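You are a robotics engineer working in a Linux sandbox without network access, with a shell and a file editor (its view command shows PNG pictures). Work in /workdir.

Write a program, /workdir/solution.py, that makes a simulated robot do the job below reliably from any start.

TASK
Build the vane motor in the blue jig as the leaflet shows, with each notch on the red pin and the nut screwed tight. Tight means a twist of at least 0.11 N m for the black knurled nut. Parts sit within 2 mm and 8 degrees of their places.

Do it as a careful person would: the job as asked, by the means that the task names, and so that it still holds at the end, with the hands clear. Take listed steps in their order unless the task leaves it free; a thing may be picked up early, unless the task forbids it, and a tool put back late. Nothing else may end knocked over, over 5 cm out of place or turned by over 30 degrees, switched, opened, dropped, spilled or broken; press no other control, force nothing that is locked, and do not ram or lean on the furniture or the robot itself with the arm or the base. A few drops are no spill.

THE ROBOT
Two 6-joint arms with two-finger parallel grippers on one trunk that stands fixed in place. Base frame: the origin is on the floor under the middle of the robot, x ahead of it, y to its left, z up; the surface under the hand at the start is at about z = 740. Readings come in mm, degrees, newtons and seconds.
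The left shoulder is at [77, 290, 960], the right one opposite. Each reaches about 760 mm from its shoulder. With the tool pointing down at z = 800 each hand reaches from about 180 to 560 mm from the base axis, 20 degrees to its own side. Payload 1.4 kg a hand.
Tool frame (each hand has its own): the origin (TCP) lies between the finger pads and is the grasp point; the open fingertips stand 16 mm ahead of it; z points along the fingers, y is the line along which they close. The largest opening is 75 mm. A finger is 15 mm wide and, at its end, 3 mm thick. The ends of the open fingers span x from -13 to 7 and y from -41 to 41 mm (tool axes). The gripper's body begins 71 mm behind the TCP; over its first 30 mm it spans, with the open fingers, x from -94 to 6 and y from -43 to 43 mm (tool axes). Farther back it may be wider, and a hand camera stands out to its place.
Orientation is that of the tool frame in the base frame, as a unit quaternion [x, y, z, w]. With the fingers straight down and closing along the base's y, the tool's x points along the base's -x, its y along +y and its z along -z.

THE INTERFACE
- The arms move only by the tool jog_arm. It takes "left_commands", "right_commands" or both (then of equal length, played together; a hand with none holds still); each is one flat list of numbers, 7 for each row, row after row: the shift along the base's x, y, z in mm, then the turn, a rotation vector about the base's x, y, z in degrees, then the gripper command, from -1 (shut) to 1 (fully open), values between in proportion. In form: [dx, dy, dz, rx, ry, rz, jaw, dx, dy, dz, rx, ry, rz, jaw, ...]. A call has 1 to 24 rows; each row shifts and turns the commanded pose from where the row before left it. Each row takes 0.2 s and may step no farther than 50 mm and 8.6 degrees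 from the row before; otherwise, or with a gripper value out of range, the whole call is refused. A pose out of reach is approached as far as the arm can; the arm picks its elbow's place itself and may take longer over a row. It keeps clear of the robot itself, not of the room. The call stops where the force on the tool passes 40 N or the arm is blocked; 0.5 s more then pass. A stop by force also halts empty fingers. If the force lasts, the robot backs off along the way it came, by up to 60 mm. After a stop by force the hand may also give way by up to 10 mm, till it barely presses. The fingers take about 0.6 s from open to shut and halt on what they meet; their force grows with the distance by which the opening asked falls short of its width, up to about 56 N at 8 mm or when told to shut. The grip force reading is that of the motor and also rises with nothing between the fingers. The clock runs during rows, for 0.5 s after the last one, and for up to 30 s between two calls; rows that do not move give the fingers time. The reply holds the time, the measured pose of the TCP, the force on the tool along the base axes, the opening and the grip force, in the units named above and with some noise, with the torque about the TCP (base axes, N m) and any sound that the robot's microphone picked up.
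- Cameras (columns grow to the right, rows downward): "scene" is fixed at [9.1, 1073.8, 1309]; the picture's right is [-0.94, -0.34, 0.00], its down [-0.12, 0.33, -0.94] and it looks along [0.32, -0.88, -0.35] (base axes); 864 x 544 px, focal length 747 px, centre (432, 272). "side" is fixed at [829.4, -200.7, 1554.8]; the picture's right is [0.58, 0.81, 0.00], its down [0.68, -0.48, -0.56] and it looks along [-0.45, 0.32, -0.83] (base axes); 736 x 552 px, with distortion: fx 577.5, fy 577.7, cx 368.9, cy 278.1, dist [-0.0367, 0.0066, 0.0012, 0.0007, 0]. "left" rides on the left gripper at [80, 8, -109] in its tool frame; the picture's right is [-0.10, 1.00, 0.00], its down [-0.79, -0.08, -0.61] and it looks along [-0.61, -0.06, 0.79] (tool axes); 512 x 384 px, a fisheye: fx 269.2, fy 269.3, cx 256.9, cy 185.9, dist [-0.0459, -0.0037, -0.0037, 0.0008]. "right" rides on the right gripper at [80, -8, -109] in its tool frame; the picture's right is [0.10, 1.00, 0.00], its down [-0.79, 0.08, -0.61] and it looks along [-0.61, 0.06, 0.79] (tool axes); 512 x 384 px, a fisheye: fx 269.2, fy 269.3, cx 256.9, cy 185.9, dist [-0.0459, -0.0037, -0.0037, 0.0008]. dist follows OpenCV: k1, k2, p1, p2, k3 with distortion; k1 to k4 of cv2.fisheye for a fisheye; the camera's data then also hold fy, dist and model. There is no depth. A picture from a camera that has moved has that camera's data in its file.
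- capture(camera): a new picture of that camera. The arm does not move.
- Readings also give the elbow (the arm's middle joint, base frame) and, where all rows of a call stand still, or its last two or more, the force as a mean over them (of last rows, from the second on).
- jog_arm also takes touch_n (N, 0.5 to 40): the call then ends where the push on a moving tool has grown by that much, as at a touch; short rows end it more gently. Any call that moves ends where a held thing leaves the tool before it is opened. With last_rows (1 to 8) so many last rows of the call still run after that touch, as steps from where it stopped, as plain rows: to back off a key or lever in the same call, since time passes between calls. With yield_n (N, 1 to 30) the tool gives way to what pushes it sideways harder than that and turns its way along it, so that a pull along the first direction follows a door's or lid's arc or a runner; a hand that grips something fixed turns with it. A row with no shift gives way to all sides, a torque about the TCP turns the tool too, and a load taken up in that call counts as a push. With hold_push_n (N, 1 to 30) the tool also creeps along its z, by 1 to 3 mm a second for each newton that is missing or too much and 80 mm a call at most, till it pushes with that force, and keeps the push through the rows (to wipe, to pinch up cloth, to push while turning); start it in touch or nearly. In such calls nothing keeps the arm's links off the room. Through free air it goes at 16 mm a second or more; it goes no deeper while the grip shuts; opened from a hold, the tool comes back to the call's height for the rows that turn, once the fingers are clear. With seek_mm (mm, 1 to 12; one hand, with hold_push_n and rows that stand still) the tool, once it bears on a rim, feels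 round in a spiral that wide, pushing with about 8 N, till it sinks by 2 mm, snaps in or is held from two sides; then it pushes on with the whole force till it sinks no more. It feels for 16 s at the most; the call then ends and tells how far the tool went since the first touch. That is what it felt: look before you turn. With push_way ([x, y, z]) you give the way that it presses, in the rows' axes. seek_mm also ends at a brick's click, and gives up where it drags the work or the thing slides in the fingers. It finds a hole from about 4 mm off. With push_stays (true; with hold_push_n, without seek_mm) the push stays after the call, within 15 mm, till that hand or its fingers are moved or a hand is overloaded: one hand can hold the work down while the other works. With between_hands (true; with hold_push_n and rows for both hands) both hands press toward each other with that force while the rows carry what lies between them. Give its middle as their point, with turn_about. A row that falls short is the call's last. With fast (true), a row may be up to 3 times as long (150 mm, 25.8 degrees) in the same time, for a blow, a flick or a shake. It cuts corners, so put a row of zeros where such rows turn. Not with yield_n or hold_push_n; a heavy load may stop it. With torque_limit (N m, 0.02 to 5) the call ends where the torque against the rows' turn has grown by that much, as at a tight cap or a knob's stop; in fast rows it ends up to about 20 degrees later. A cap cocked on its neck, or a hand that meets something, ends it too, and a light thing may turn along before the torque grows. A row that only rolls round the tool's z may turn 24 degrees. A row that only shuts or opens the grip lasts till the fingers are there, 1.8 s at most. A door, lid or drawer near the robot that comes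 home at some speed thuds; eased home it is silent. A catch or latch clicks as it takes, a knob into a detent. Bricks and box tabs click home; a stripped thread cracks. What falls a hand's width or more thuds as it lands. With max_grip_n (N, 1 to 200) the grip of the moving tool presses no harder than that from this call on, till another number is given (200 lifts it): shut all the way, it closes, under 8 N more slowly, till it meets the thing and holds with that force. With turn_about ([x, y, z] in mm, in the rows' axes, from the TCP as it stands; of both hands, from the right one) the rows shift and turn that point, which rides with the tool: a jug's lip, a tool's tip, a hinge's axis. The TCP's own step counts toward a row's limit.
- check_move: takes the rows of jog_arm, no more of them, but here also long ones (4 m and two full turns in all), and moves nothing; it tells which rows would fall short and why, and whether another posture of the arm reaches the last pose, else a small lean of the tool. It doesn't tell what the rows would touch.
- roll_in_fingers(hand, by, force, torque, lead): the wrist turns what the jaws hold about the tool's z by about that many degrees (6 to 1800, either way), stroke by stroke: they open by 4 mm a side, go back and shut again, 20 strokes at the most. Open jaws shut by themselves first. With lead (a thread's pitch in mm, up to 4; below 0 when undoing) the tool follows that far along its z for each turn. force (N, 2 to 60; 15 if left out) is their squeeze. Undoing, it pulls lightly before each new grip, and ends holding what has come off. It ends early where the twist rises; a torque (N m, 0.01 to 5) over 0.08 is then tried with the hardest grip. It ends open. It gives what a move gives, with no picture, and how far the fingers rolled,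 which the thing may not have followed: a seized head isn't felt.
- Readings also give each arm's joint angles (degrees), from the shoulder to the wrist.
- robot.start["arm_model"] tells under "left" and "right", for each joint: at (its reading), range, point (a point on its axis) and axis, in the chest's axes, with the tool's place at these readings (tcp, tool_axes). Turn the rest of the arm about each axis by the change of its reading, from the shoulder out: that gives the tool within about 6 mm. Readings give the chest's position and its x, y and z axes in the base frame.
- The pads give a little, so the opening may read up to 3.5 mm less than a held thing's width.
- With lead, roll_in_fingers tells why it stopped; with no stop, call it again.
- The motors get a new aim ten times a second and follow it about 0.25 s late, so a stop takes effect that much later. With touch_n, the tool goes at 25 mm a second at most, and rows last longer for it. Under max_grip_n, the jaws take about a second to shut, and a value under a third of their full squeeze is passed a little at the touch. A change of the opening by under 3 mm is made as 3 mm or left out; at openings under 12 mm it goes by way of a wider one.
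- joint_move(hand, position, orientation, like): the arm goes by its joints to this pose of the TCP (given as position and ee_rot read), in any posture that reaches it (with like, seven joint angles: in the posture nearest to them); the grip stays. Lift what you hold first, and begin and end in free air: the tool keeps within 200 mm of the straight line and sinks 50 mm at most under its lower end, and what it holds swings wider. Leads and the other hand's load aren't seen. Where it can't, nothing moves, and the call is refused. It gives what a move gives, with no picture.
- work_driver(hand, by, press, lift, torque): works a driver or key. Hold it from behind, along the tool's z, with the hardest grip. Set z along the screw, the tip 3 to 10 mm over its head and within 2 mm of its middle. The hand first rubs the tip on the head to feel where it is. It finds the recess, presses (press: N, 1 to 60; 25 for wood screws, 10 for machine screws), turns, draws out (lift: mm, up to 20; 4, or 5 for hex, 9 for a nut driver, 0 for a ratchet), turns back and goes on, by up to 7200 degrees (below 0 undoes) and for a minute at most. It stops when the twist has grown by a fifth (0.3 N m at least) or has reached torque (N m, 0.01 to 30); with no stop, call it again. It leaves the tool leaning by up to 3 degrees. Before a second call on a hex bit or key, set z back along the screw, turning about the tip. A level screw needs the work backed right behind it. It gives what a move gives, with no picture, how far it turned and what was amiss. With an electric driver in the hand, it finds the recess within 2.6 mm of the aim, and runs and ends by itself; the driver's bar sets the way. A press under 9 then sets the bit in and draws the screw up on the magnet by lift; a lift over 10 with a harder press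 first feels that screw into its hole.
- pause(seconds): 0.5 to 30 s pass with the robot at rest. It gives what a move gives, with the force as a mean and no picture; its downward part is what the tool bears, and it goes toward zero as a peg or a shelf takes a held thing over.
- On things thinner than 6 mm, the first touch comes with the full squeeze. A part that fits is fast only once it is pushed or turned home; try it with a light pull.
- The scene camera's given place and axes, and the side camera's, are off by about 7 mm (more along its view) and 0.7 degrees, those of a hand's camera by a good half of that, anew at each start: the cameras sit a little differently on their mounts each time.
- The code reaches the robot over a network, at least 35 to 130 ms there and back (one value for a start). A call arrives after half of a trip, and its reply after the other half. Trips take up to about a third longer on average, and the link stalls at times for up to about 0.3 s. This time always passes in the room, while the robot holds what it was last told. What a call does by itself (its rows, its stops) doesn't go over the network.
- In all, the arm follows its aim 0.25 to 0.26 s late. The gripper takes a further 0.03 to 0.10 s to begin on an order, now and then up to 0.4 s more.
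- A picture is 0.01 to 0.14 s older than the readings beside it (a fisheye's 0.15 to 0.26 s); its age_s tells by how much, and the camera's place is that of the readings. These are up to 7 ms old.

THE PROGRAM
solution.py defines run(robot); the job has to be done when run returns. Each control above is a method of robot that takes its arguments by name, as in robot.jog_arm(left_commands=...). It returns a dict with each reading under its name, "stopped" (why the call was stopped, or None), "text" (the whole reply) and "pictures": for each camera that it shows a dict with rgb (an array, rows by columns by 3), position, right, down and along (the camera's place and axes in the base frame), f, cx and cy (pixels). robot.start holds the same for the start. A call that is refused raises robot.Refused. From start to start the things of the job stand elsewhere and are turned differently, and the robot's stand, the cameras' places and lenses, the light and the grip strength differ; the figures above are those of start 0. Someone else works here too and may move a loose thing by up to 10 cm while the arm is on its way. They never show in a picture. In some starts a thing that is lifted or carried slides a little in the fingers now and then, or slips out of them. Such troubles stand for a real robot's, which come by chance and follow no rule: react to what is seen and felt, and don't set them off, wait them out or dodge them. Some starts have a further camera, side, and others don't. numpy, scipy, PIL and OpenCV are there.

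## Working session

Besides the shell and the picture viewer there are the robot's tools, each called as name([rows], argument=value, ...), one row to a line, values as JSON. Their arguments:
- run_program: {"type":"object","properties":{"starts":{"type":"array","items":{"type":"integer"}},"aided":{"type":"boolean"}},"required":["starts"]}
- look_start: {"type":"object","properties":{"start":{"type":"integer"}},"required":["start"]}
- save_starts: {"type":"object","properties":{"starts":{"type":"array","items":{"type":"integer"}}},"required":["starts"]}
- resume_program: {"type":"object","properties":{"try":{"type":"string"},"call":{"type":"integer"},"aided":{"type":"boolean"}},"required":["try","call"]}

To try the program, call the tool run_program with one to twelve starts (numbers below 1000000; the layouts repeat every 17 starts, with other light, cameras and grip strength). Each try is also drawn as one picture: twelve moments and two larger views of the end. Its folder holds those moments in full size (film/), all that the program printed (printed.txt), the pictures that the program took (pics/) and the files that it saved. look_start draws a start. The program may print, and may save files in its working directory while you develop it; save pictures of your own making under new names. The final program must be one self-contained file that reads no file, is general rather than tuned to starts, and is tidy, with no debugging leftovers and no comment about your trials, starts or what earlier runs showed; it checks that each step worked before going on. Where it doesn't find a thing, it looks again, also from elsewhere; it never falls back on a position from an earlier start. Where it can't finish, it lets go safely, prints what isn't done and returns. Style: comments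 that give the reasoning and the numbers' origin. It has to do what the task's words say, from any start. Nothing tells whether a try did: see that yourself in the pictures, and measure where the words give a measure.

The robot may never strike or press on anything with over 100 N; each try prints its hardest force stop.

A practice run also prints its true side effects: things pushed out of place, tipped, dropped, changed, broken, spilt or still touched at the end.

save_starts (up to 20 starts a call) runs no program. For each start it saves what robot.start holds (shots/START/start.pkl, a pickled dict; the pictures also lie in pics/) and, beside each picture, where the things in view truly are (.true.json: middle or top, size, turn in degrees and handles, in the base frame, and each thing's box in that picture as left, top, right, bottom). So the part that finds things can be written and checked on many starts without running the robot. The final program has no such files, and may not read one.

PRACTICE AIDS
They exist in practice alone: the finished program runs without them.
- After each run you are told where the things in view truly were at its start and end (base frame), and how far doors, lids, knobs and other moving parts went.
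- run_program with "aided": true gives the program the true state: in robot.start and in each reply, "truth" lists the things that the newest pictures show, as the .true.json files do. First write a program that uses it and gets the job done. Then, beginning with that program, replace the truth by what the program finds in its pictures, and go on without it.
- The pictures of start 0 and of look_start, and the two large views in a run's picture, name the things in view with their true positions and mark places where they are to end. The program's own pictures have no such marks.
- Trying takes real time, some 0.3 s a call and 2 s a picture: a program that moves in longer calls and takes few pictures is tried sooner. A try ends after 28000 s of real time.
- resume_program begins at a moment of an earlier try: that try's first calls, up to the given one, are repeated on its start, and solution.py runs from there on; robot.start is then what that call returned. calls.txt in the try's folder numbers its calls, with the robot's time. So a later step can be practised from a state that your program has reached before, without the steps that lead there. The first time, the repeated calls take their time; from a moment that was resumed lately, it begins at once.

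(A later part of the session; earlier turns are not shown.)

```bash
cd /workdir && wc -l src/*.py && tail -30 runs/017_start0/trace.txt
```

```text
  309 src/a_geometry.py
  171 src/b_vision.py
  283 src/c_arm.py
  176 src/d_bench.py
  113 src/e_plan.py
  217 src/f_survey.py
  284 src/g_job.py
 1553 total
  jig view [408. 108. 870.] (654, np.float64(0.91), array([ 1. , -4.2, -3.6]))
  jig view [409.  86. 870.] (690, np.float64(0.93), array([-0.5,  1.3, -1.4]))
  jig view [427.  46. 870.] (590, np.float64(0.95), array([-0.4,  0.6, -1.4]))
  jig view [485.  15. 870.] (614, np.float64(0.94), array([-1.2,  0.5,  0.6]))
    holder [515.5 -50. ] 0.43 [(np.float64(0.89), -12), (np.float64(0.89), -12)] 0.83
    holder [703.  34.] 0.35 [(np.float64(0.48), -1), (np.float64(0.61), 10)] 0.4
    holder [ 647.5 -123.5] 0.35 [(np.float64(0.45), 151), (np.float64(0.45), 79)] 0.3
    lower plate [445. 226.] 0.68 [(np.float64(0.92), 95), (np.float64(0.95), 91)] 1.47
    lower plate [545.5 178. ] 0.65 [(np.float64(0.9), 39), (np.float64(0.85), 51)] 0.97
    lower plate [292.  302.5] 0.12 [(np.float64(0.26), -135), (np.float64(0.25), 114)] 0.08
    upper plate [545.5 178. ] 0.65 [(np.float64(0.84), 39), (np.float64(0.87), 51)] 1.05
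    upper plate [292.  302.5] 0.12 [(np.float64(0.3), 99), (np.float64(0.35), -108)] -0.36
    bearing [ 497.5 -140. ] 0.81 [(np.float64(0.69), 0), (np.float64(0.85), 0)] 1.12
    bearing [325.  -8.] 0.8 [(np.float64(0.84), 0), (np.float64(0.84), 0)] 1.11
    bearing [466.  43.] 0.24 [(np.float64(0.39), 0), (np.float64(0.39), 0)] -0.02
    bearing [325.  -8.] 0.8 [(np.float64(0.84), 0), (np.float64(0.84), 0)] 1.11
    bearing [466.  43.] 0.24 [(np.float64(0.39), 0), (np.float64(0.39), 0)] -0.02
    bearing [518.5  43. ] 0.21 [(np.float64(0.33), 0), (np.float64(0.0), 0)] -0.09
    cylinder [392.5  74.5] 0.75 [(np.float64(0.91), -111), (np.float64(0.96), -111)] 1.19
    cylinder [176.5 439. ] 0.26 [(np.float64(0.37), 13), (np.float64(0.44), -3)] 0.16
    cylinder [ 556. -164.] 0.23 [(np.float64(0.43), -40), (np.float64(0.45), 63)] 0.17
    rotor [316.  137.5] 0.69 [(np.float64(0.77), 4), (np.float64(0.86), 2)] 1.0
    rotor [ 178.  -339.5] 0.28 [(np.float64(0.58), 54), (np.float64(0.66), 0)] 0.39
    rotor [ 181. -188.] 0.26 [(np.float64(0.47), 48), (np.float64(0.16), 19)] 0.08
    nut [ 574.  -174.5] 0.62 [(np.float64(0.86), 0), (np.float64(0.93), 0)] 1.02
    nut [ 170.5 -147.5] 0.3 [(np.float64(0.38), 0), (np.float64(0.52), 0)] 0.24
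    nut [ 185.5 -368. ] 0.28 [(np.float64(0.56), 0), (np.float64(0.25), 0)] 0.18
== bearing call 34 left (0, 1.0) cost 0.1 at [326.  -8.] to [493. 101. 760.] yaws [-6, 84]
   check bearing 6 0.55 [-2.3 -3.7 -0.2  0.   0.  -0. ] z 739.8
Not done: the bearing is not where it was
```

```bash
cd /workdir && cat src/a_geometry.py
```

```text
"""Builds the vane motor in the blue jig, part by part, as the leaflet shows.

The arms are soft and their readings are degrees off, while the parts fit
within half a millimetre. So every thing is located by fitting the edges of its
model to the hand cameras' pictures, each arm is calibrated on the fixed jig,
and the last tenths of a millimetre are left to light contact.

Lengths are in mm. Poses are 4 x 4 matrices. Angles are in radians, except for
yaws, leans and the constants, which are in degrees.
"""
import itertools

import cv2
import numpy as np
from scipy.spatial.transform import Rotation

TABLE = 740.0  # height of the bench top, as the task gives it
UP = np.array([0.0, 0.0, 1.0])


class Trouble(Exception):
    """A step did not work; the text says what was seen or felt."""


# ---------------------------------------------------------------- poses
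# Most of these also take whole arrays of poses, so that many grips can be judged at once.

CROSS = np.cross(np.eye(3)[:, None], np.eye(3))


def skew(vector):
    return np.einsum('ijk,...j->...ik', CROSS, vector)


def rotation(vector):
    turn, angle = skew(vector), np.linalg.norm(vector, axis=-1)[..., None, None] / np.pi
    return np.eye(3) + np.sinc(angle) * turn + np.sinc(angle / 2) ** 2 / 2 * turn @ turn


def rotation_vector(matrix):
    sine = np.einsum('ijk,...kj->...i', CROSS, matrix) / 2
    angle = np.arctan2(np.linalg.norm(sine, axis=-1), (np.einsum('...ii', matrix) - 1) / 2)
    return sine / np.sinc(angle / np.pi)[..., None]


def squared(axes):
    """The rotation whose columns are nearest to three rounded axes."""
    left, _, right = np.linalg.svd(np.transpose(axes))
    return left @ right


def pose(position=(0, 0, 0), axes=np.eye(3)):
    result = np.zeros(np.broadcast_shapes(np.shape(position)[:-1], axes.shape[:-2]) + (4, 4))
    result[..., :3, :3], result[..., :3, 3], result[..., 3, 3] = axes, position, 1
    return result


def upright(x, y, z, yaw=0.0):
    return pose((x, y, z), rotation(UP * np.radians(yaw)))


def inverse(frame):
    return np.linalg.inv(frame)


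def carry(frame, points):
    return np.asarray(points) @ frame[:3, :3].T + frame[:3, 3]


def moved(frame, twist):
    """The frame shifted by twist[:3] and turned about its origin by twist[3:]."""
    return pose(frame[..., :3, 3] + twist[..., :3], rotation(twist[..., 3:]) @ frame[..., :3, :3])


def raised(frame, height):
    return pose(UP * height) @ frame


def gap(start, end):
    """The twist that moves one frame onto another."""
    turn = end[..., :3, :3] @ start[..., :3, :3].swapaxes(-1, -2)
    return np.concatenate([end[..., :3, 3] - start[..., :3, 3], rotation_vector(turn)], -1)


def lever(offset):
    """Turns a twist about one point into the twist about a point that lies at this offset."""
    result = np.eye(6)
    result[:3, 3:] = -skew(offset)
    return result


def yaw_of(frame):
    return np.degrees(np.arctan2(frame[..., 1, 0] - frame[..., 0, 1], frame[..., 0, 0] + frame[..., 1, 1]))


def tilt_of(frame):
    return np.degrees(np.arccos(np.clip(frame[2, 2], -1, 1)))


def wrapped(degrees, period=360):
    return (degrees + period / 2) % period - period / 2


def ramp(value, low, high):
    """0 at low and beyond, 1 at high and beyond."""
    return np.clip((value - low) / (high - low), 0, 1)


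def apart(first, second):
    """Level distance between two frames."""
    return np.linalg.norm(first[:2, 3] - second[:2, 3])


def tool_axes(yaw, lean):
    """Fingers down with their wide side toward yaw, the tips swung forward by lean."""
    return rotation(UP * np.radians(yaw)) @ rotation([0, np.pi - np.radians(lean), 0])


def heading(tool):
    """The yaw that tool_axes was given."""
    return yaw_of(tool * [-1, 1, -1, 1])


def spread(shift, turn):
    """Six standard deviations of a pose, from millimetres and degrees."""
    return np.r_[np.ones(3) * shift, np.ones(3) * np.radians(turn)]


# ---------------------------------------------------------------- models of the things

SPACING = 1.6  # between samples on an edge: 3 pixels at the fingertips


class Prism:
    """An upright column, round (size is a radius) or square-cornered (two sides)."""

    def __init__(self, size, foot, top, at=(0, 0), mode='add'):
        self.round = np.isscalar(size)
        self.half = size if self.round else np.array(size) / 2
        self.foot, self.top, self.at, self.mode = foot, top, np.array(at, float), mode

    def holds(self, points):
        x, y, z = points[:, 0] - self.at[0], points[:, 1] - self.at[1], points[:, 2]
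        if self.round:
            within = x * x + y * y < self.half ** 2
        else:
            within = (np.abs(x) < self.half[0]) & (np.abs(y) < self.half[1])
        return within & (z > self.foot) & (z < self.top)

    def levels(self):
        """Heights at which upright edges are sampled; too short ones are left out."""
        count = int((self.top - self.foot) / SPACING)
        return np.linspace(self.foot, self.top, count + 2)[1:-1] if count > 2 else []

    def edges(self):
        """Rows of a point and the normals of the two faces that meet in it."""
        if self.round:
            angles = np.linspace(0, 2 * np.pi, int(2 * np.pi * self.half / SPACING) + 4, False)
            rim = [(self.half * n, n) for n in np.c_[np.cos(angles), np.sin(angles)]]
        else:
            rim = [(self.half * (side * n + along * n[::-1]), side * n)
                   for n in np.eye(2) for side in (1, -1)
                   for along in np.linspace(-1, 1, int(2 * self.half @ n[::-1] / SPACING) + 3)[1:-1]]
        rows = [[*(xy + self.at), z, *n, 0, *UP] for z in (self.foot, self.top) for xy, n in rim]
        if not self.round:
            rows += [[*(self.half * [x, y] + self.at), z, 1, 0, 0, 0, 1, 0]
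                     for x in (1, -1) for y in (1, -1) for z in self.levels()]
        return np.array(rows)


class Shape:
    """A thing made of prisms, with its foot at z = 0 and any notch toward +x."""

    def __init__(self, name, *prisms):
        self.name, self.prisms = name, prisms
        rows = [prism.edges() for prism in prisms]
        source = np.repeat(np.arange(len(rows)), [len(row) for row in rows])
        points, first, second = np.split(np.concatenate(rows), 3, axis=1)
        self.low, self.high = points.min(0) - 0.1, points.max(0) + 0.1
        # A real edge has matter in one or three of the four quarters round it.
        quarters = sum(self.holds(points + 0.05 * (a * first + b * second)).astype(int)
                       for a in (1, -1) for b in (1, -1))
        painted = np.array([p.mode == 'paint' for p in prisms])[source] & (quarters == 2)
        real = (quarters % 2 == 1) | (painted & ~self.holds(points + 0.05 * UP))
        self.points, self.tangents = points[real], np.cross(second, first)[real]
        self.source = source[real]
        self.radius = np.linalg.norm(self.points[:, :2], axis=1).max()
        # The outline is what shows from straight above, and so from most sides.
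        self.outline = (self.tangents[:, 2] == 0) & (self.points[:, 2] > 1)
        for way in ([0.1, 0, 1], [-0.1, 0, 1], [0, 0.1, 1], [0, -0.1, 1]):
            self.outline &= ~self.hides(self.points, 1e4 * np.array(way))

    def holds(self, points):
        result = ((points > self.low) & (points < self.high)).all(-1)
        near, solid = points[result], np.zeros(result.sum(), bool)
        for prism in self.prisms:
            if prism.mode != 'paint':
                solid[prism.holds(near)] = prism.mode == 'add'
        result[result] = solid
        return result

    def covers(self, points, margin=0.0):
        """Which points lie under or over the shape, or within the margin of that."""
        xy, result = points[..., :2], False
        for prism in self.prisms:
            if prism.mode == 'add' and prism.round:
                result |= np.linalg.norm(xy - prism.at, axis=-1) < prism.half + margin
            elif prism.mode == 'add':
                result |= (np.abs(xy - prism.at) < prism.half + margin).all(-1)
        return result

    def hides(self, points, eye):
        """Which points (in this shape's frame) it hides from the eye."""
        rays = eye - points
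        rays /= np.linalg.norm(rays, axis=1)[:, None]
        steps = np.r_[0.3, 1, np.arange(2, 110, 1.7)]
        return self.holds(points[:, None] + rays[:, None] * steps[:, None]).any(1)

    def seen_from(self, eye):
        """Points, tangents and prism numbers of the edges and silhouettes in view."""
        rows = [np.c_[self.points, self.tangents, self.source]]
        for number, prism in enumerate(self.prisms):
            if prism.round and prism.mode == 'add':
                way = eye[:2] - prism.at
                opening = np.arccos(min(1, prism.half / np.linalg.norm(way)))
                for angle in np.arctan2(way[1], way[0]) + np.array([opening, -opening]):
                    xy = prism.at + prism.half * np.array([np.cos(angle), np.sin(angle)])
                    rows += [[[*xy, z, *UP, number]] for z in prism.levels()]
        rows = np.concatenate(rows)
        rows = rows[~self.hides(rows[:, :3], eye)]
        return rows[:, :3], rows[:, 3:6], rows[:, 6]


# The sizes were measured by fitting these models to pictures from many sides.
RED_PIN = (27.74, 0)
JIG = Shape(
    'jig', Prism((89, 89), 0, 5.7), Prism((133, 23), 0, 4.7),
    Prism(4.15, 4.7, 7.4, (57, 0)), Prism(4.15, 4.7, 7.4, (-57, 0)), Prism(39.7, 5.7, 23.7),
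    Prism(15.6, 19.5, 23.7, mode='cut'), Prism((9.5, 9.5), 8, 19.5, mode='cut'),
    Prism(2.3, 23.7, 64, RED_PIN),
    Prism(2.42, 23.7, 64, (-24.26, 20.55)), Prism(2.42, 23.7, 64, (-24.26, -20.55)))
BEARING = Shape('bearing', Prism(14, 0, 8), Prism(6.5, 0, 8, mode='cut'),
                Prism(11.8, 0, 8, mode='paint'), Prism(8.4, 0, 8, mode='paint'))
LOWER_PLATE = Shape('lower plate', Prism(29, 0, 10), Prism(7, 0, 10, mode='cut'),
                    Prism((8, 6.1), 0, 10, (28.6, 0), 'cut'))
UPPER_PLATE = Shape('upper plate', *LOWER_PLATE.prisms, Prism(15.6, 6, 10, mode='cut'))
CYLINDER = Shape('cylinder', Prism(29, 0, 24), Prism(22.4, 0, 24, (-2, 0), 'cut'),
                 Prism((8, 6.1), 0, 24, (28.6, 0), 'cut'))
ROTOR = Shape(
    'rotor', Prism(19.7, 26.2, 49.5),
    *(Prism((14, 4.8), 26.2, 49.5, (x, 0), 'cut') for x in (16.2, -16.2)),
    *(Prism((4.8, 14), 26.2, 49.5, (0, y), 'cut') for y in (16.2, -16.2)),
    Prism(5.9, 49.5, 62.5), Prism(3.8, 62.5, 76), Prism(5.9, 12, 26.2), Prism((8, 8), 0, 12))
VANE = Shape('vane', Prism((10, 4), 0, 23))
NUT = Shape('nut', Prism(13.4, 5.5, 16), Prism(11.1, 0, 5.5), Prism(3.7, 0, 16, mode='cut'))
HOLDER = Shape('holder', Prism((192, 48), 0, 10.7), Prism((48, 48), 0, 32.7, (72, 0)),
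               Prism(6.5, 10, 32.7, (72, 0), 'cut'))
VANE_SLOTS = (-80, -46, -12, 22)  # along the holder; each vane stands across it, 4 mm over its foot


class Thing:
    """A shape and where it is believed to be; for a vane in the holder, also its slot."""

    def __init__(self, shape, frame, slot=None):
        self.shape, self.frame, self.slot = shape, frame, slot


TIPS = np.array([[7, 0, 16], [-6, 0, 16]])  # the ends of the fingertips' edge, in the tool frame


class Fingers:
    """The gripper at one opening, in the tool frame, as measured in its own pictures."""

    DEPTHS = [-16, 0, 8, 12, 20, 35, 52]                 # behind the TCP
    THICK = [2.8, 5.6, 6.9, 7.7, 11.05, 17.2, 24.5]
    BACK = [-6, -21, -29, -33, -41, -60, -96]            # the wide side's edge
    FRONT = 7                                            # the flat side, toward the camera

    def __init__(self, opening):
        self.half = opening / 2

    def corners(self, side):
        return np.array([[x, side * (self.half + y), -depth]
                         for depth, thick, back in zip(self.DEPTHS, self.THICK, self.BACK)
                         for x, y in ((self.FRONT, 0), (self.FRONT, thick), (back, 0))])

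    def clearance(self, points):
        """About how far the nearest of the points is from fingers, body and camera."""
        x, y, depth = points[..., 0], np.abs(points[..., 1]) - self.half, -points[..., 2]
        finger = np.max([x - self.FRONT, 0.7 * (np.interp(depth, self.DEPTHS, self.BACK) - x),
                         -y, y - np.interp(depth, self.DEPTHS, self.THICK), -16 - depth], axis=0)
        body = np.max([50 - depth, x - 10, -98 - x, y + self.half - 65], axis=0)
        camera = (np.abs((points - [87, 0, -118]) @ rotation([0, -0.66, 0])) - [24, 26, 14]).max(-1)
        return np.min([finger, body, camera], axis=(0, -1))

    def seen_from(self, eye):
        """The silhouettes: the flat side's outer edge, the inner face's far edge, the tip."""
        rows = []
        for side in (1, -1):
            outer = np.arange(-14.5, 42, 1.5)
            outer = np.c_[0 * outer + self.FRONT,
                          side * (self.half + np.interp(outer, self.DEPTHS, self.THICK)), -outer]
            inner = np.linspace([-12, side * (self.half + 0.7), 11], [-40, side * (self.half + 0.7), -30], 25)
            tip = np.linspace([7, side * (self.half + 1.2), 16], [7, side * (self.half + 1.8), 16], 8)
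            rows += [np.c_[line, np.gradient(line, axis=0)] for line in (outer, inner, tip)]
        rows = np.concatenate(rows)
        return rows[:, :3], rows[:, 3:] / np.linalg.norm(rows[:, 3:], axis=1)[:, None], 0 * rows[:, 0]
```

```bash
cd /workdir && cat src/b_vision.py
```

```text
# ---------------------------------------------------------------- pictures

def sample(image, pixels, kind=cv2.INTER_LINEAR):
    """The image at a two-dimensional array of pixel positions; zero outside it."""
    return cv2.remap(image, pixels.astype(np.float32), None, kind)


def edge_field(image, blur):
    """Per pixel the cosine and sine of twice the gradient's angle, faded where it is weak."""
    smooth = cv2.GaussianBlur(image, (0, 0), blur)
    dx, dy = (cv2.Sobel(smooth, cv2.CV_32F, *order, scale=1 / 8) for order in ((1, 0), (0, 1)))
    xx, yy, xy = (dx * dx).sum(2), (dy * dy).sum(2), (dx * dy).sum(2)
    return np.dstack([xx - yy, 2 * xy]) / (xx + yy + 12)[..., None]


class Picture:
    """One picture of a hand camera. Its place follows the arm's newest calibration."""

    def __init__(self, arm, data):
        self.arm, self.lens = arm, data
        self.rgb = data['rgb'].astype(np.float32)
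        self.joints = arm.joints
        self.fingers = Fingers(arm.opening)
        self.edges = edge_field(self.rgb, 0.9)
        self.free = self.free_part()
        self.locate()

    def locate(self):
        self.tool = self.arm.truly(self.joints)
        self.camera = self.tool @ self.arm.eye()

    def free_part(self):
        """1 where neither the gripper (all rows from 268 on) nor the lens's rim shows."""
        rows, columns = np.indices(self.rgb.shape[:2])
        hidden = (rows > 268) | (np.hypot(columns - self.lens['cx'], rows - self.lens['cy']) > 262)
        hidden = hidden.astype(np.uint8)
        for side in (1, -1):
            corners = self.through_lens(carry(inverse(self.arm.eye()), self.fingers.corners(side)))
            for k in range(0, len(corners) - 3, 3):
                cv2.fillConvexPoly(hidden, cv2.convexHull(np.int32(corners[k:k + 6].round())), 1)
        hidden[[0, -1]] = hidden[:, [0, -1]] = 1
        return 1 - cv2.dilate(hidden, np.ones((5, 5))).astype(np.float32)

    def through_lens(self, points):
        radius = np.hypot(points[..., 0], points[..., 1]) + 1e-9
        angle = np.minimum(np.arctan2(radius, points[..., 2]), 1.4)
        scale = angle * np.polyval([*self.lens['dist'][::-1], 1], angle * angle) / radius
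        return np.stack([self.lens['f'] * scale * points[..., 0] + self.lens['cx'],
                         self.lens['fy'] * scale * points[..., 1] + self.lens['cy']], -1)

    def project(self, points):
        return self.through_lens(carry(inverse(self.camera), points))

    def shows(self, points):
        return sample(self.free, self.project(points)[None])[0] > 0.9

    def colours(self, points):
        return sample(self.rgb, self.project(points)[None])[0]

    def across(self, points, tangents):
        """Pixels of edge points, the edges' normals there, and the pixels per mm along them."""
        pixels = self.project(points)
        along = (self.project(points + 0.01 * tangents) - pixels) / 0.01
        length = np.linalg.norm(along, axis=1) + 1e-9
        return pixels, along[:, ::-1] * [1, -1] / length[:, None], length

    def nearest_edges(self, pixels, normals, reach):
        """How far along each normal the likeliest edge lies, and how strong it is."""
        steps = np.arange(-reach - 1, reach + 1.01, 0.5)
        line = pixels[:, None] + normals[:, None] * steps[:, None]
        profile = sum(sample(self.rgb, line + k * normals[:, None, ::-1] * [1, -1], cv2.INTER_CUBIC)
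                      for k in (-1, 0, 1)) / 3
        change = (profile[:, 3:] - profile[:, :-3]) / 1.5
        slope = np.linalg.norm(change, axis=2)
        before, peak, after = slope[:, :-2], slope[:, 1:-1], slope[:, 2:]
        strength = np.where((peak > before) & (peak >= after) & (peak > 3.5), peak, 0)
        offset = steps[1:-4] + 0.75 + np.clip(
            0.25 * (before - after) / np.minimum(before - 2 * peak + after, -1e-6), -0.5, 0.5)
        # The lens spreads the brighter side over the darker one by up to a quarter pixel.
        offset += 0.17 * np.sign(change.sum(2))[:, 1:-1] * np.minimum(strength / 40, 1.5)
        merit = strength / (strength + 10) * np.exp(-0.5 * (offset / (0.6 * reach)) ** 2)
        best = np.arange(len(pixels)), merit.argmax(1)
        return offset[best], strength[best]


def usable_edges(shape, frame, picture, blockers):
    """The shape's edge samples that nothing hides and no neighbouring edge blurs."""
    eye = picture.camera[:3, 3]
    points, tangents, source = shape.seen_from(carry(inverse(frame), eye))
    world = carry(frame, points)
    good = picture.shows(world) | isinstance(shape, Fingers)
    for thing in blockers:
        if good.any():
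            local = inverse(thing.frame)
            good[good] = ~thing.shape.hides(carry(local, world[good]), carry(local, eye))
    pixels, normals, length = picture.across(world[good], tangents[good] @ frame[:3, :3].T)
    aside = np.abs(normals @ pixels.T - (normals * pixels).sum(1)[:, None])
    close = np.linalg.norm(pixels[:, None] - pixels, axis=2) ** 2 - aside ** 2 < 1.6 ** 2
    good[good] = ~(close & (aside > 0.7) & (aside < 2.8)).any(1) & (length > 0.3)
    return points[good], tangents[good], source[good]


class Fit:
    """Pulls a shape from a guessed pose onto the edges in some pictures.

    doubt holds the guess's six standard deviations along the given axes. The
    results are frame, information (of the pictures alone, for one pixel of
    noise), count of samples, and support, the share of them that found an edge.
    """

    def __init__(self, shape, guess, pictures, doubt, axes=np.eye(3), blockers=(), reach=4):
        turn = np.kron(np.eye(2), axes)
        prior = turn @ np.diag(1 / doubt ** 2) @ turn.T
        self.frame = guess
        for number, pixels in enumerate((reach, reach, 3, 2, 2)):
            if number % 2 == 0:
                edges = [usable_edges(shape, self.frame, p, blockers) for p in pictures]
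            rows = [self.measure(p, *e, pixels) for p, e in zip(pictures, edges) if len(e[0])]
            rows = np.concatenate(rows) if rows else np.zeros((0, 9))
            slopes, offset, strength, self.source = rows[:, :6], *rows[:, 6:].T
            twist = np.zeros(6)
            for width in (0.5 * pixels, 0.3 * pixels, 0.2 * pixels):
                weight = strength / (strength + 15) / (1 + ((offset - slopes @ twist) / width) ** 2)
                self.information = slopes.T * weight @ slopes
                twist = np.linalg.solve(self.information + prior,
                                        slopes.T @ (weight * offset) + prior @ gap(self.frame, guess))
            self.frame = moved(self.frame, twist)
        self.found = (strength > 0) & (np.abs(offset - slopes @ twist) < 0.8)
        self.count = len(rows)
        self.support = self.found.sum() / (self.count + 5)

    def measure(self, picture, points, tangents, source, reach):
        world = carry(self.frame, points)
        pixels, normals, _ = picture.across(world, tangents @ self.frame[:3, :3].T)
        slopes = np.stack([((picture.project(world + 0.01 * way) - pixels) * normals).sum(1) / 0.01
                           for way in np.eye(3)], 1)
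        return np.column_stack([slopes, np.cross(world - self.frame[:3, 3], slopes),
                                *picture.nearest_edges(pixels, normals, reach), source])

    def support_of(self, prism):
        own = self.source == prism
        return self.found[own].sum() / (own.sum() + 3)


def best_fit(shape, guesses, picture, doubt, **options):
    """Edges lie a few pixels apart, so a fit may catch on the wrong one; several starts cure that."""
    return max((Fit(shape, guess, [picture], doubt, **options) for guess in guesses),
               key=lambda fit: fit.support)


def search(shape, guess, pictures, span, step, yaws=(0,), most=120):
    """Poses round the guess, one for each yaw, the best match of the outline first."""
    line = np.linspace(-span, span, 2 * int(span / step) + 1)
    shifts = np.stack(np.meshgrid(line, line, [0]), -1).reshape(-1, 3)
    chosen = np.flatnonzero(shape.outline)[::shape.outline.sum() // most + 1]
    results = []
    for yaw in yaws:
        frame = guess @ upright(0, 0, 0, yaw)
        points = carry(frame, shape.points[chosen])
        match, count = 0, len(chosen) / 4  # a glimpse of a few samples is not a match
        for picture in pictures:
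            x, y = picture.across(points, shape.tangents[chosen] @ frame[:3, :3].T)[1].T
            pixels = picture.project(points + shifts[:, None])
            free = sample(picture.free, pixels)
            agreement = (sample(picture.edges, pixels) * np.c_[x * x - y * y, 2 * x * y]).sum(2)
            match, count = match + (agreement * free).sum(1), count + free.sum(1)
        score = match / count
        results.append((score.max(), pose(shifts[score.argmax()]) @ frame))
    return [frame for _, frame in sorted(results, key=lambda result: -result[0])]
```

```bash
cd /workdir && cat src/c_arm.py
```

```text
# ---------------------------------------------------------------- the arms

JOINTS = [0, 1, 3, 4, 5, 6]  # of the seven that the robot lists, one is fixed
SHOULDER, WRIST = 1, [3, 4, 5]
# How far friction lets each joint trail its aim, measured by small steps; each arm refines it.
TRAIL = np.radians([0.25, 0.75, 0.6, 0.45, 0.5, 0.35])
# A pulse of one row moves a wrist joint once it passes the trail, then by 1 / 2.3 of the rest.
PULSE_GAIN = 2.3
STIFFNESS = np.array([80, 80, 80, 40, 10, 10]) * 1000.0  # N mm per radian, from the force readings
SAFE = TABLE + 100  # the tallest thing, the finished motor, stands 88 mm high
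# The robot lets no corner of the open fingers, the gripper or the camera come
# nearer than x = 163 under z = 850, where its own beam is (found with check_move).
BEAM_X, BEAM_Z = 163 + 4, 850 + 4
HAND = np.array([[x, side * y, z, 1] for side in (1, -1) for x, y, z in (
    (7, 44, 16), (-6, 44, 16), (7, 56, -35), (-60, 56, -35), (10, 65, -50), (-98, 65, -50),
    (104, 18, -118), (95, 18, -97))]).T
# An arm's unknown errors, in this order, and how large each tends to be.
OFFSET, SAG, BASE, EYE = slice(0, 6), slice(6, 12), slice(12, 15), slice(15, 21)
ERROR_SIZES = np.r_[np.radians([2.5] * 6), np.radians([0.01, 0.3, 0.3, 0.6, 0.6, 0.01]) / 100,
                    [8, 5, 5], spread(4, 0.4)]


class Kinematics:
    """Where one arm's tool is for given joint readings, as the motors have it and in truth."""

    def __init__(self, start, hand):
        self.hand, self.side = hand, 1 if hand == 'left' else -1
        model, camera = start['arm_model'][hand], start['pictures'][hand]
        chest = pose(start['chest position'], squared(start['chest axes']))
        self.zero = np.radians(model['at'])[JOINTS]
        self.limits = np.radians(model['range'])[JOINTS].T
        self.pivots = carry(chest, model['point'])[JOINTS]
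        axes = np.array(model['axis'])[JOINTS] @ chest[:3, :3].T
        self.axes = axes / np.linalg.norm(axes, axis=1)[:, None]
        self.home = chest @ pose(model['tcp'], squared(model['tool_axes']))
        self.mount = inverse(self.home) @ pose(
            camera['position'], squared([camera['right'], camera['down'], camera['along']]))
        self.errors = np.zeros(len(ERROR_SIZES))

    def chain(self, joints):
        """The tool's pose by the model, and its twist for a unit turn of each joint."""
        turns, pivots = rotation(self.axes * (joints - self.zero)[..., None]), self.pivots[..., None]
        links = pose((pivots - turns @ pivots)[..., 0], turns)
        frames = np.stack(list(itertools.accumulate(np.moveaxis(links, -3, 0), np.matmul)), -3)
        tool = frames[..., -1, :, :] @ self.home
        axes = frames[..., :3, :3] @ self.axes[..., None]
        arms = (frames[..., :3, :3] @ pivots)[..., 0] + frames[..., :3, 3] - tool[..., None, :3, 3]
        return tool, np.concatenate([skew(arms) @ axes, axes], -2)[..., 0].swapaxes(-1, -2)

    def solve(self, frame, joints):
        """Joint angles for a pose, starting from the given ones, and whether they reach it."""
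        weight = np.array([1, 1, 1, 200, 200, 200])
        for _ in range(16):
            tool, slopes = self.chain(joints)
            error, slopes = (gap(tool, frame) * weight)[..., None], slopes.swapaxes(-1, -2) * weight
            size = np.linalg.norm(error, axis=-2, keepdims=True)
            if size.max() < 0.02:
                break
            normal = slopes @ slopes.swapaxes(-1, -2) + np.eye(6) * np.minimum(100, 5 * size)
            step = np.linalg.solve(normal, slopes @ error)[..., 0]
            step *= 0.6 / np.maximum(0.6, np.abs(step).max(-1, keepdims=True))
            joints = np.clip(joints + step, *self.limits)
        return joints, size[..., 0, 0] < 0.02

    def levers(self, joints):
        """The lever of the hand's weight about each joint; the weight sits 100 mm behind the TCP."""
        tool, slopes = self.chain(joints)
        return -(slopes[..., :3, :] + 100 * skew(tool[..., :3, 2]) @ slopes[..., 3:, :])[..., 2, :]

    def true_joints(self, joints):
        joints = joints + self.errors[OFFSET]
        return joints + self.errors[SAG] * self.levers(joints)

    def truly(self, joints):
        return pose(self.errors[BASE]) @ self.chain(self.true_joints(joints))[0]

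    def eye(self):
        """The camera in the tool frame."""
        return moved(self.mount, self.errors[EYE])

    def joints_for(self, frames):
        """The readings at which the tool is truly at these poses, and the degrees left to any limit.

        Those are -inf where a pose is out of reach. The elbow counts as at its limit when it is
        bent by 12 degrees: a straighter arm cannot be steered along its length.
        """
        way = frames[..., :2, 3] - self.pivots[0, :2]
        azimuth = np.degrees(np.arctan2(way[..., 1], way[..., 0]))
        roll = wrapped(heading(frames) - azimuth)
        guess = np.stack(np.broadcast_arrays(-self.side * azimuth, 40, 75, 60, 90, self.side * roll), -1)
        joints, reached = self.solve(pose(-self.errors[BASE]) @ frames, np.radians(guess))
        joints = joints - self.errors[SAG] * self.levers(joints) - self.errors[OFFSET]
        low = np.maximum(self.limits[0], np.radians([-180, -180, 12, -180, 0, -180]))
        room = np.degrees(np.minimum(joints - low, self.limits[1] - joints).min(-1))
        hand = self.chain(joints)[0] @ HAND
        clear = ((hand[..., 0, :] > BEAM_X) | (hand[..., 2, :] > BEAM_Z)).all(-1)
        return joints, np.where(reached & clear, room, -np.inf)

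    def reaching(self, frame):
        """The readings for a pose; if it is too far the wrist leans in, if too near the hand moves out."""
        joints, room = self.joints_for(frame)
        if room > 1:
            return joints
        way = np.r_[frame[:2, 3] - self.pivots[0, :2], 0]
        axis = np.cross(way, UP) / np.linalg.norm(way)
        changes = [change for size in np.r_[0.5:6:0.5, 6:45:3] for change in (
            np.r_[0, 0, 0, np.radians(size) * axis], [2 * size, 0, 0, 0, 0, 0],
            np.r_[0, 0, 0, np.radians(size) * UP], np.r_[0, 0, 0, np.radians(-size) * UP])]
        joints, room = self.joints_for(moved(frame, np.array(changes)))
        if room.max() <= 1:
            raise Trouble(f'the {self.hand} arm cannot reach {frame[:3, 3].round()}')
        return joints[np.argmax(room > 1)]

    def straight(self, start, goal):
        """Joint waypoints, 20 mm apart, of the straight way between two poses."""
        twist = gap(start, goal)
        count = int(np.linalg.norm(twist[:3]) / 20) + 1
        return [self.reaching(moved(start, twist * (k + 1) / count)) for k in range(count)]


class Arm(Kinematics):
    """Moves one arm. Every move is laid out in joint angles, because friction acts joint by joint."""

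    def __init__(self, robot, hand):
        super().__init__(robot.start, hand)
        self.robot, self.rows = robot, []
        self.aim, self.jaw, self.load = self.zero.copy(), 1.0, 0.0
        self.bias, self.trail = np.zeros(6), TRAIL.copy()  # bias: against unmodelled weight
        self.breakaway = TRAIL[WRIST]
        self.note(robot.start)

    def note(self, reply):
        """Keeps the readings of a reply: the angles, good to 0.06 degrees, refined by the pose."""
        self.reply = reply
        listed = np.radians(reply[self.hand + '_joint angles'])[JOINTS]
        read = pose(reply[self.hand + '_position'], Rotation.from_quat(reply[self.hand + '_ee_rot']).as_matrix())
        tool, slopes = self.chain(listed)
        weight = np.radians(0.06) / spread(0.15, 0.06)
        error, slopes = gap(tool, read) * weight, slopes * weight[:, None]
        self.joints = listed + np.linalg.solve(slopes.T @ slopes + np.eye(6), slopes.T @ error)
        self.opening = reply[self.hand + '_grip_width']

    def tool(self):
        return self.truly(self.joints)

    def slopes_at(self, point):
        """The twist of a point of the tool for a unit turn of each joint."""
        tool, slopes = self.chain(self.true_joints(self.joints))
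        return lever(tool[:3, :3] @ point) @ slopes

    def resting(self, joints):
        """The aims that hold the joints there, midway in their friction, with the load in the hand."""
        return joints + self.bias + self.load * self.chain(joints)[1][..., 2, :] / STIFFNESS

    def queue(self, aims):
        """Adds rows that take the command through these joint aims; a step over the limits is split."""
        for aim in np.clip(aims, *self.limits):
            whole = gap(self.chain(self.aim)[0], self.chain(aim)[0])
            count = int(max(np.linalg.norm(whole[:3]) / 48, np.degrees(np.linalg.norm(whole[3:])) / 8.3)) + 1
            frames = self.chain(np.linspace(self.aim, aim, count + 1))[0]
            self.rows += [[*step[:3], *np.degrees(step[3:]), self.jaw]
                          for step in gap(frames[:-1], frames[1:]).round(9)]
            self.aim = aim

    def play(self, **options):
        """Sends the queued rows."""
        rows, self.rows = self.rows, []
        for first in range(0, len(rows), 24):
            commands = {self.hand + '_commands': np.ravel(rows[first:first + 24]).tolist()}
            self.note(self.robot.jog_arm(**commands, **options))
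            if self.reply['stopped'] or 'out of reach' in self.reply['text']:
                why = self.reply['stopped'] or 'out of reach'
                print('  STOP', self.reply['text'][:600])  # DEBUG
                self.regain()
                raise Trouble(f'the {self.hand} arm fell short: {why}')

    def regain(self):
        """After a stop the robot's command is unknown; a joint move to the present pose sets it anew."""
        self.aim = self.joints.copy()
        try:
            self.note(self.robot.joint_move(hand=self.hand, position=self.reply[self.hand + '_position'],
                                            orientation=self.reply[self.hand + '_ee_rot']))
        except self.robot.Refused as refusal:
            print('  refused', refusal)  # DEBUG
            pass

    def glide(self, path, speed):
        """Queues a ride through joint aims at up to speed (mm/s; 4 mm count as a degree of the tool).

        It always ends at 30 mm/s, so that the joints always trail alike when they stop.
        """
        path = np.array([self.aim, *path])
        twists = (self.chain((path[1:] + path[:-1]) / 2)[1] @ np.diff(path, axis=0)[..., None])[..., 0]
        lengths = np.maximum(np.linalg.norm(twists[:, :3], axis=1), 4 * np.degrees(np.linalg.norm(twists[:, 3:], axis=1)))
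        marks = np.r_[0, np.cumsum(lengths + 1e-3)]
        for count in itertools.count(1):
            row = np.arange(count)
            pace = np.minimum(np.minimum(12 + 10 * row, 6 + 7 * row[::-1]), 0.2 * speed)
            if pace.sum() >= marks[-1]:
                break
        at = np.cumsum(pace) / pace.sum() * marks[-1]
        self.queue(np.stack([np.interp(at, marks, column) for column in path.T], 1))

    def follow(self, path, speed=160, free=True):
        """Goes through joint waypoints, each aim leading by what its joint trails.

        free: nothing is touched, so a joint that was running at the end shows by its miss
        how far off its lead is.
        """
        path = np.array([self.joints, *path])
        steps = np.diff(path, axis=0)
        lead = self.trail * np.tanh(3 * steps / self.trail)
        self.queue([self.resting(path[0]) + lead[0]])
        self.glide(self.resting(path[1:]) + lead, speed)
        self.queue([self.aim] * 2)
        self.play()
        miss = np.clip(path[-1] - self.joints, -0.01, 0.01) * (free & (np.abs(steps[-1]) > 1.2 * self.trail))
        self.bias += 0.2 * miss
        self.trail = np.clip(self.trail + 0.2 * miss * np.sign(steps[-1]), 0.5 * TRAIL, 2 * TRAIL)
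        LOG.notes.append(('follow', len(LOG.log), steps[-1], path[-1] - self.joints, self.bias.copy(), self.trail.copy(), free, self.load))  # DEBUG

    def line(self, goal, speed=80, free=True):
        """Moves the tool straight to a pose."""
        self.follow(self.straight(self.tool(), goal), speed, free)

    def drop_in(self, goal):
        """Comes down onto a pose anew from 10 mm above: a short, direct move would end in a jump."""
        self.follow([self.reaching(raised(goal, 10)), self.reaching(goal)], 60)

    def travel(self, goal, hang=0.0):
        """Goes up to the safe height, across by the joints and down. hang: of a load, under the tips."""
        level = SAFE + 18 + hang
        start = self.tool()
        if apart(start, goal) < 20 and np.linalg.norm(gap(start, goal)[3:]) < 0.15:
            return self.line(goal, 120)
        over = raised(goal, max(0, level - goal[2, 3]))
        path = self.straight(start, raised(start, max(0, level - start[2, 3])))
        for joints in np.linspace(path[-1], self.reaching(over), 9)[1:]:
            between = self.truly(joints)
            path.append(self.reaching(raised(between, max(0, level - between[2, 3]))))
        self.follow(path + self.straight(over, goal) * int(over[2, 3] > goal[2, 3]))

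    def peck(self, goal, point, depth, lift):
        """Brings a point of the tool down onto its goal, aiming depth (mm) beyond it.

        Friction makes a slow push end in a jump of millimetres, but a short pulse moves a
        wrist joint by tenths. So the wrist aims the point (after a lift, if it rests on something)
        and then the shoulder alone comes down. Each millimetre of depth presses with 0.4 N.
        """
        slopes, used = self.slopes_at(point), [SHOULDER, *WRIST]
        error = gap(self.tool() @ pose(point), goal @ pose(point))
        step, start = np.zeros(6), self.joints
        step[used] = np.linalg.solve(slopes[[0, 1, 2, 5]][:, used], error[[0, 1, 2, 5]])
        taps = np.clip(step[WRIST], -0.025, 0.025)
        down = np.eye(6)[SHOULDER] * -np.sign(slopes[2, SHOULDER])
        high = self.resting(start) - lift * down * (self.trail + np.radians(0.8))
        self.queue([high] * 2 * lift)
        high[WRIST] += taps
        pulse = high.copy()
        pulse[WRIST] += self.breakaway * np.tanh(taps / 0.0007) + (PULSE_GAIN - 1) * taps
        low = high.copy()
        low[SHOULDER] = (self.resting(start) + step + down * (self.trail + depth / abs(slopes[2, SHOULDER])))[SHOULDER]
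        self.queue([pulse, high, (high + low) / 2, low, low, low])
        self.play()
        # What a tap fell short by shows how much of the pulse went into breaking away.
        short = (taps - (self.joints - start)[WRIST]) * np.sign(taps) * (np.abs(taps) > 0.001)
        self.breakaway = np.clip(self.breakaway + np.clip(0.7 * short, -0.003, 0.003), 0.002, 0.03)
        LOG.notes.append(('peck', len(LOG.log), step, self.joints - start, self.breakaway.copy()))  # DEBUG

    def set_jaw(self, opening):
        """Sets the opening for the next rows; the 75 mm span the command's range in proportion."""
        self.jaw = opening / 37.5 - 1

    def grip(self, opening):
        """Queues taking the strain off the joints, so that nothing jumps, and then moving the fingers."""
        self.queue([self.resting(self.joints)])
        self.set_jaw(opening)
        self.queue([self.aim] * 2)

    def look(self):
        return Picture(self, self.robot.capture(camera=self.hand)['pictures'][self.hand])
```

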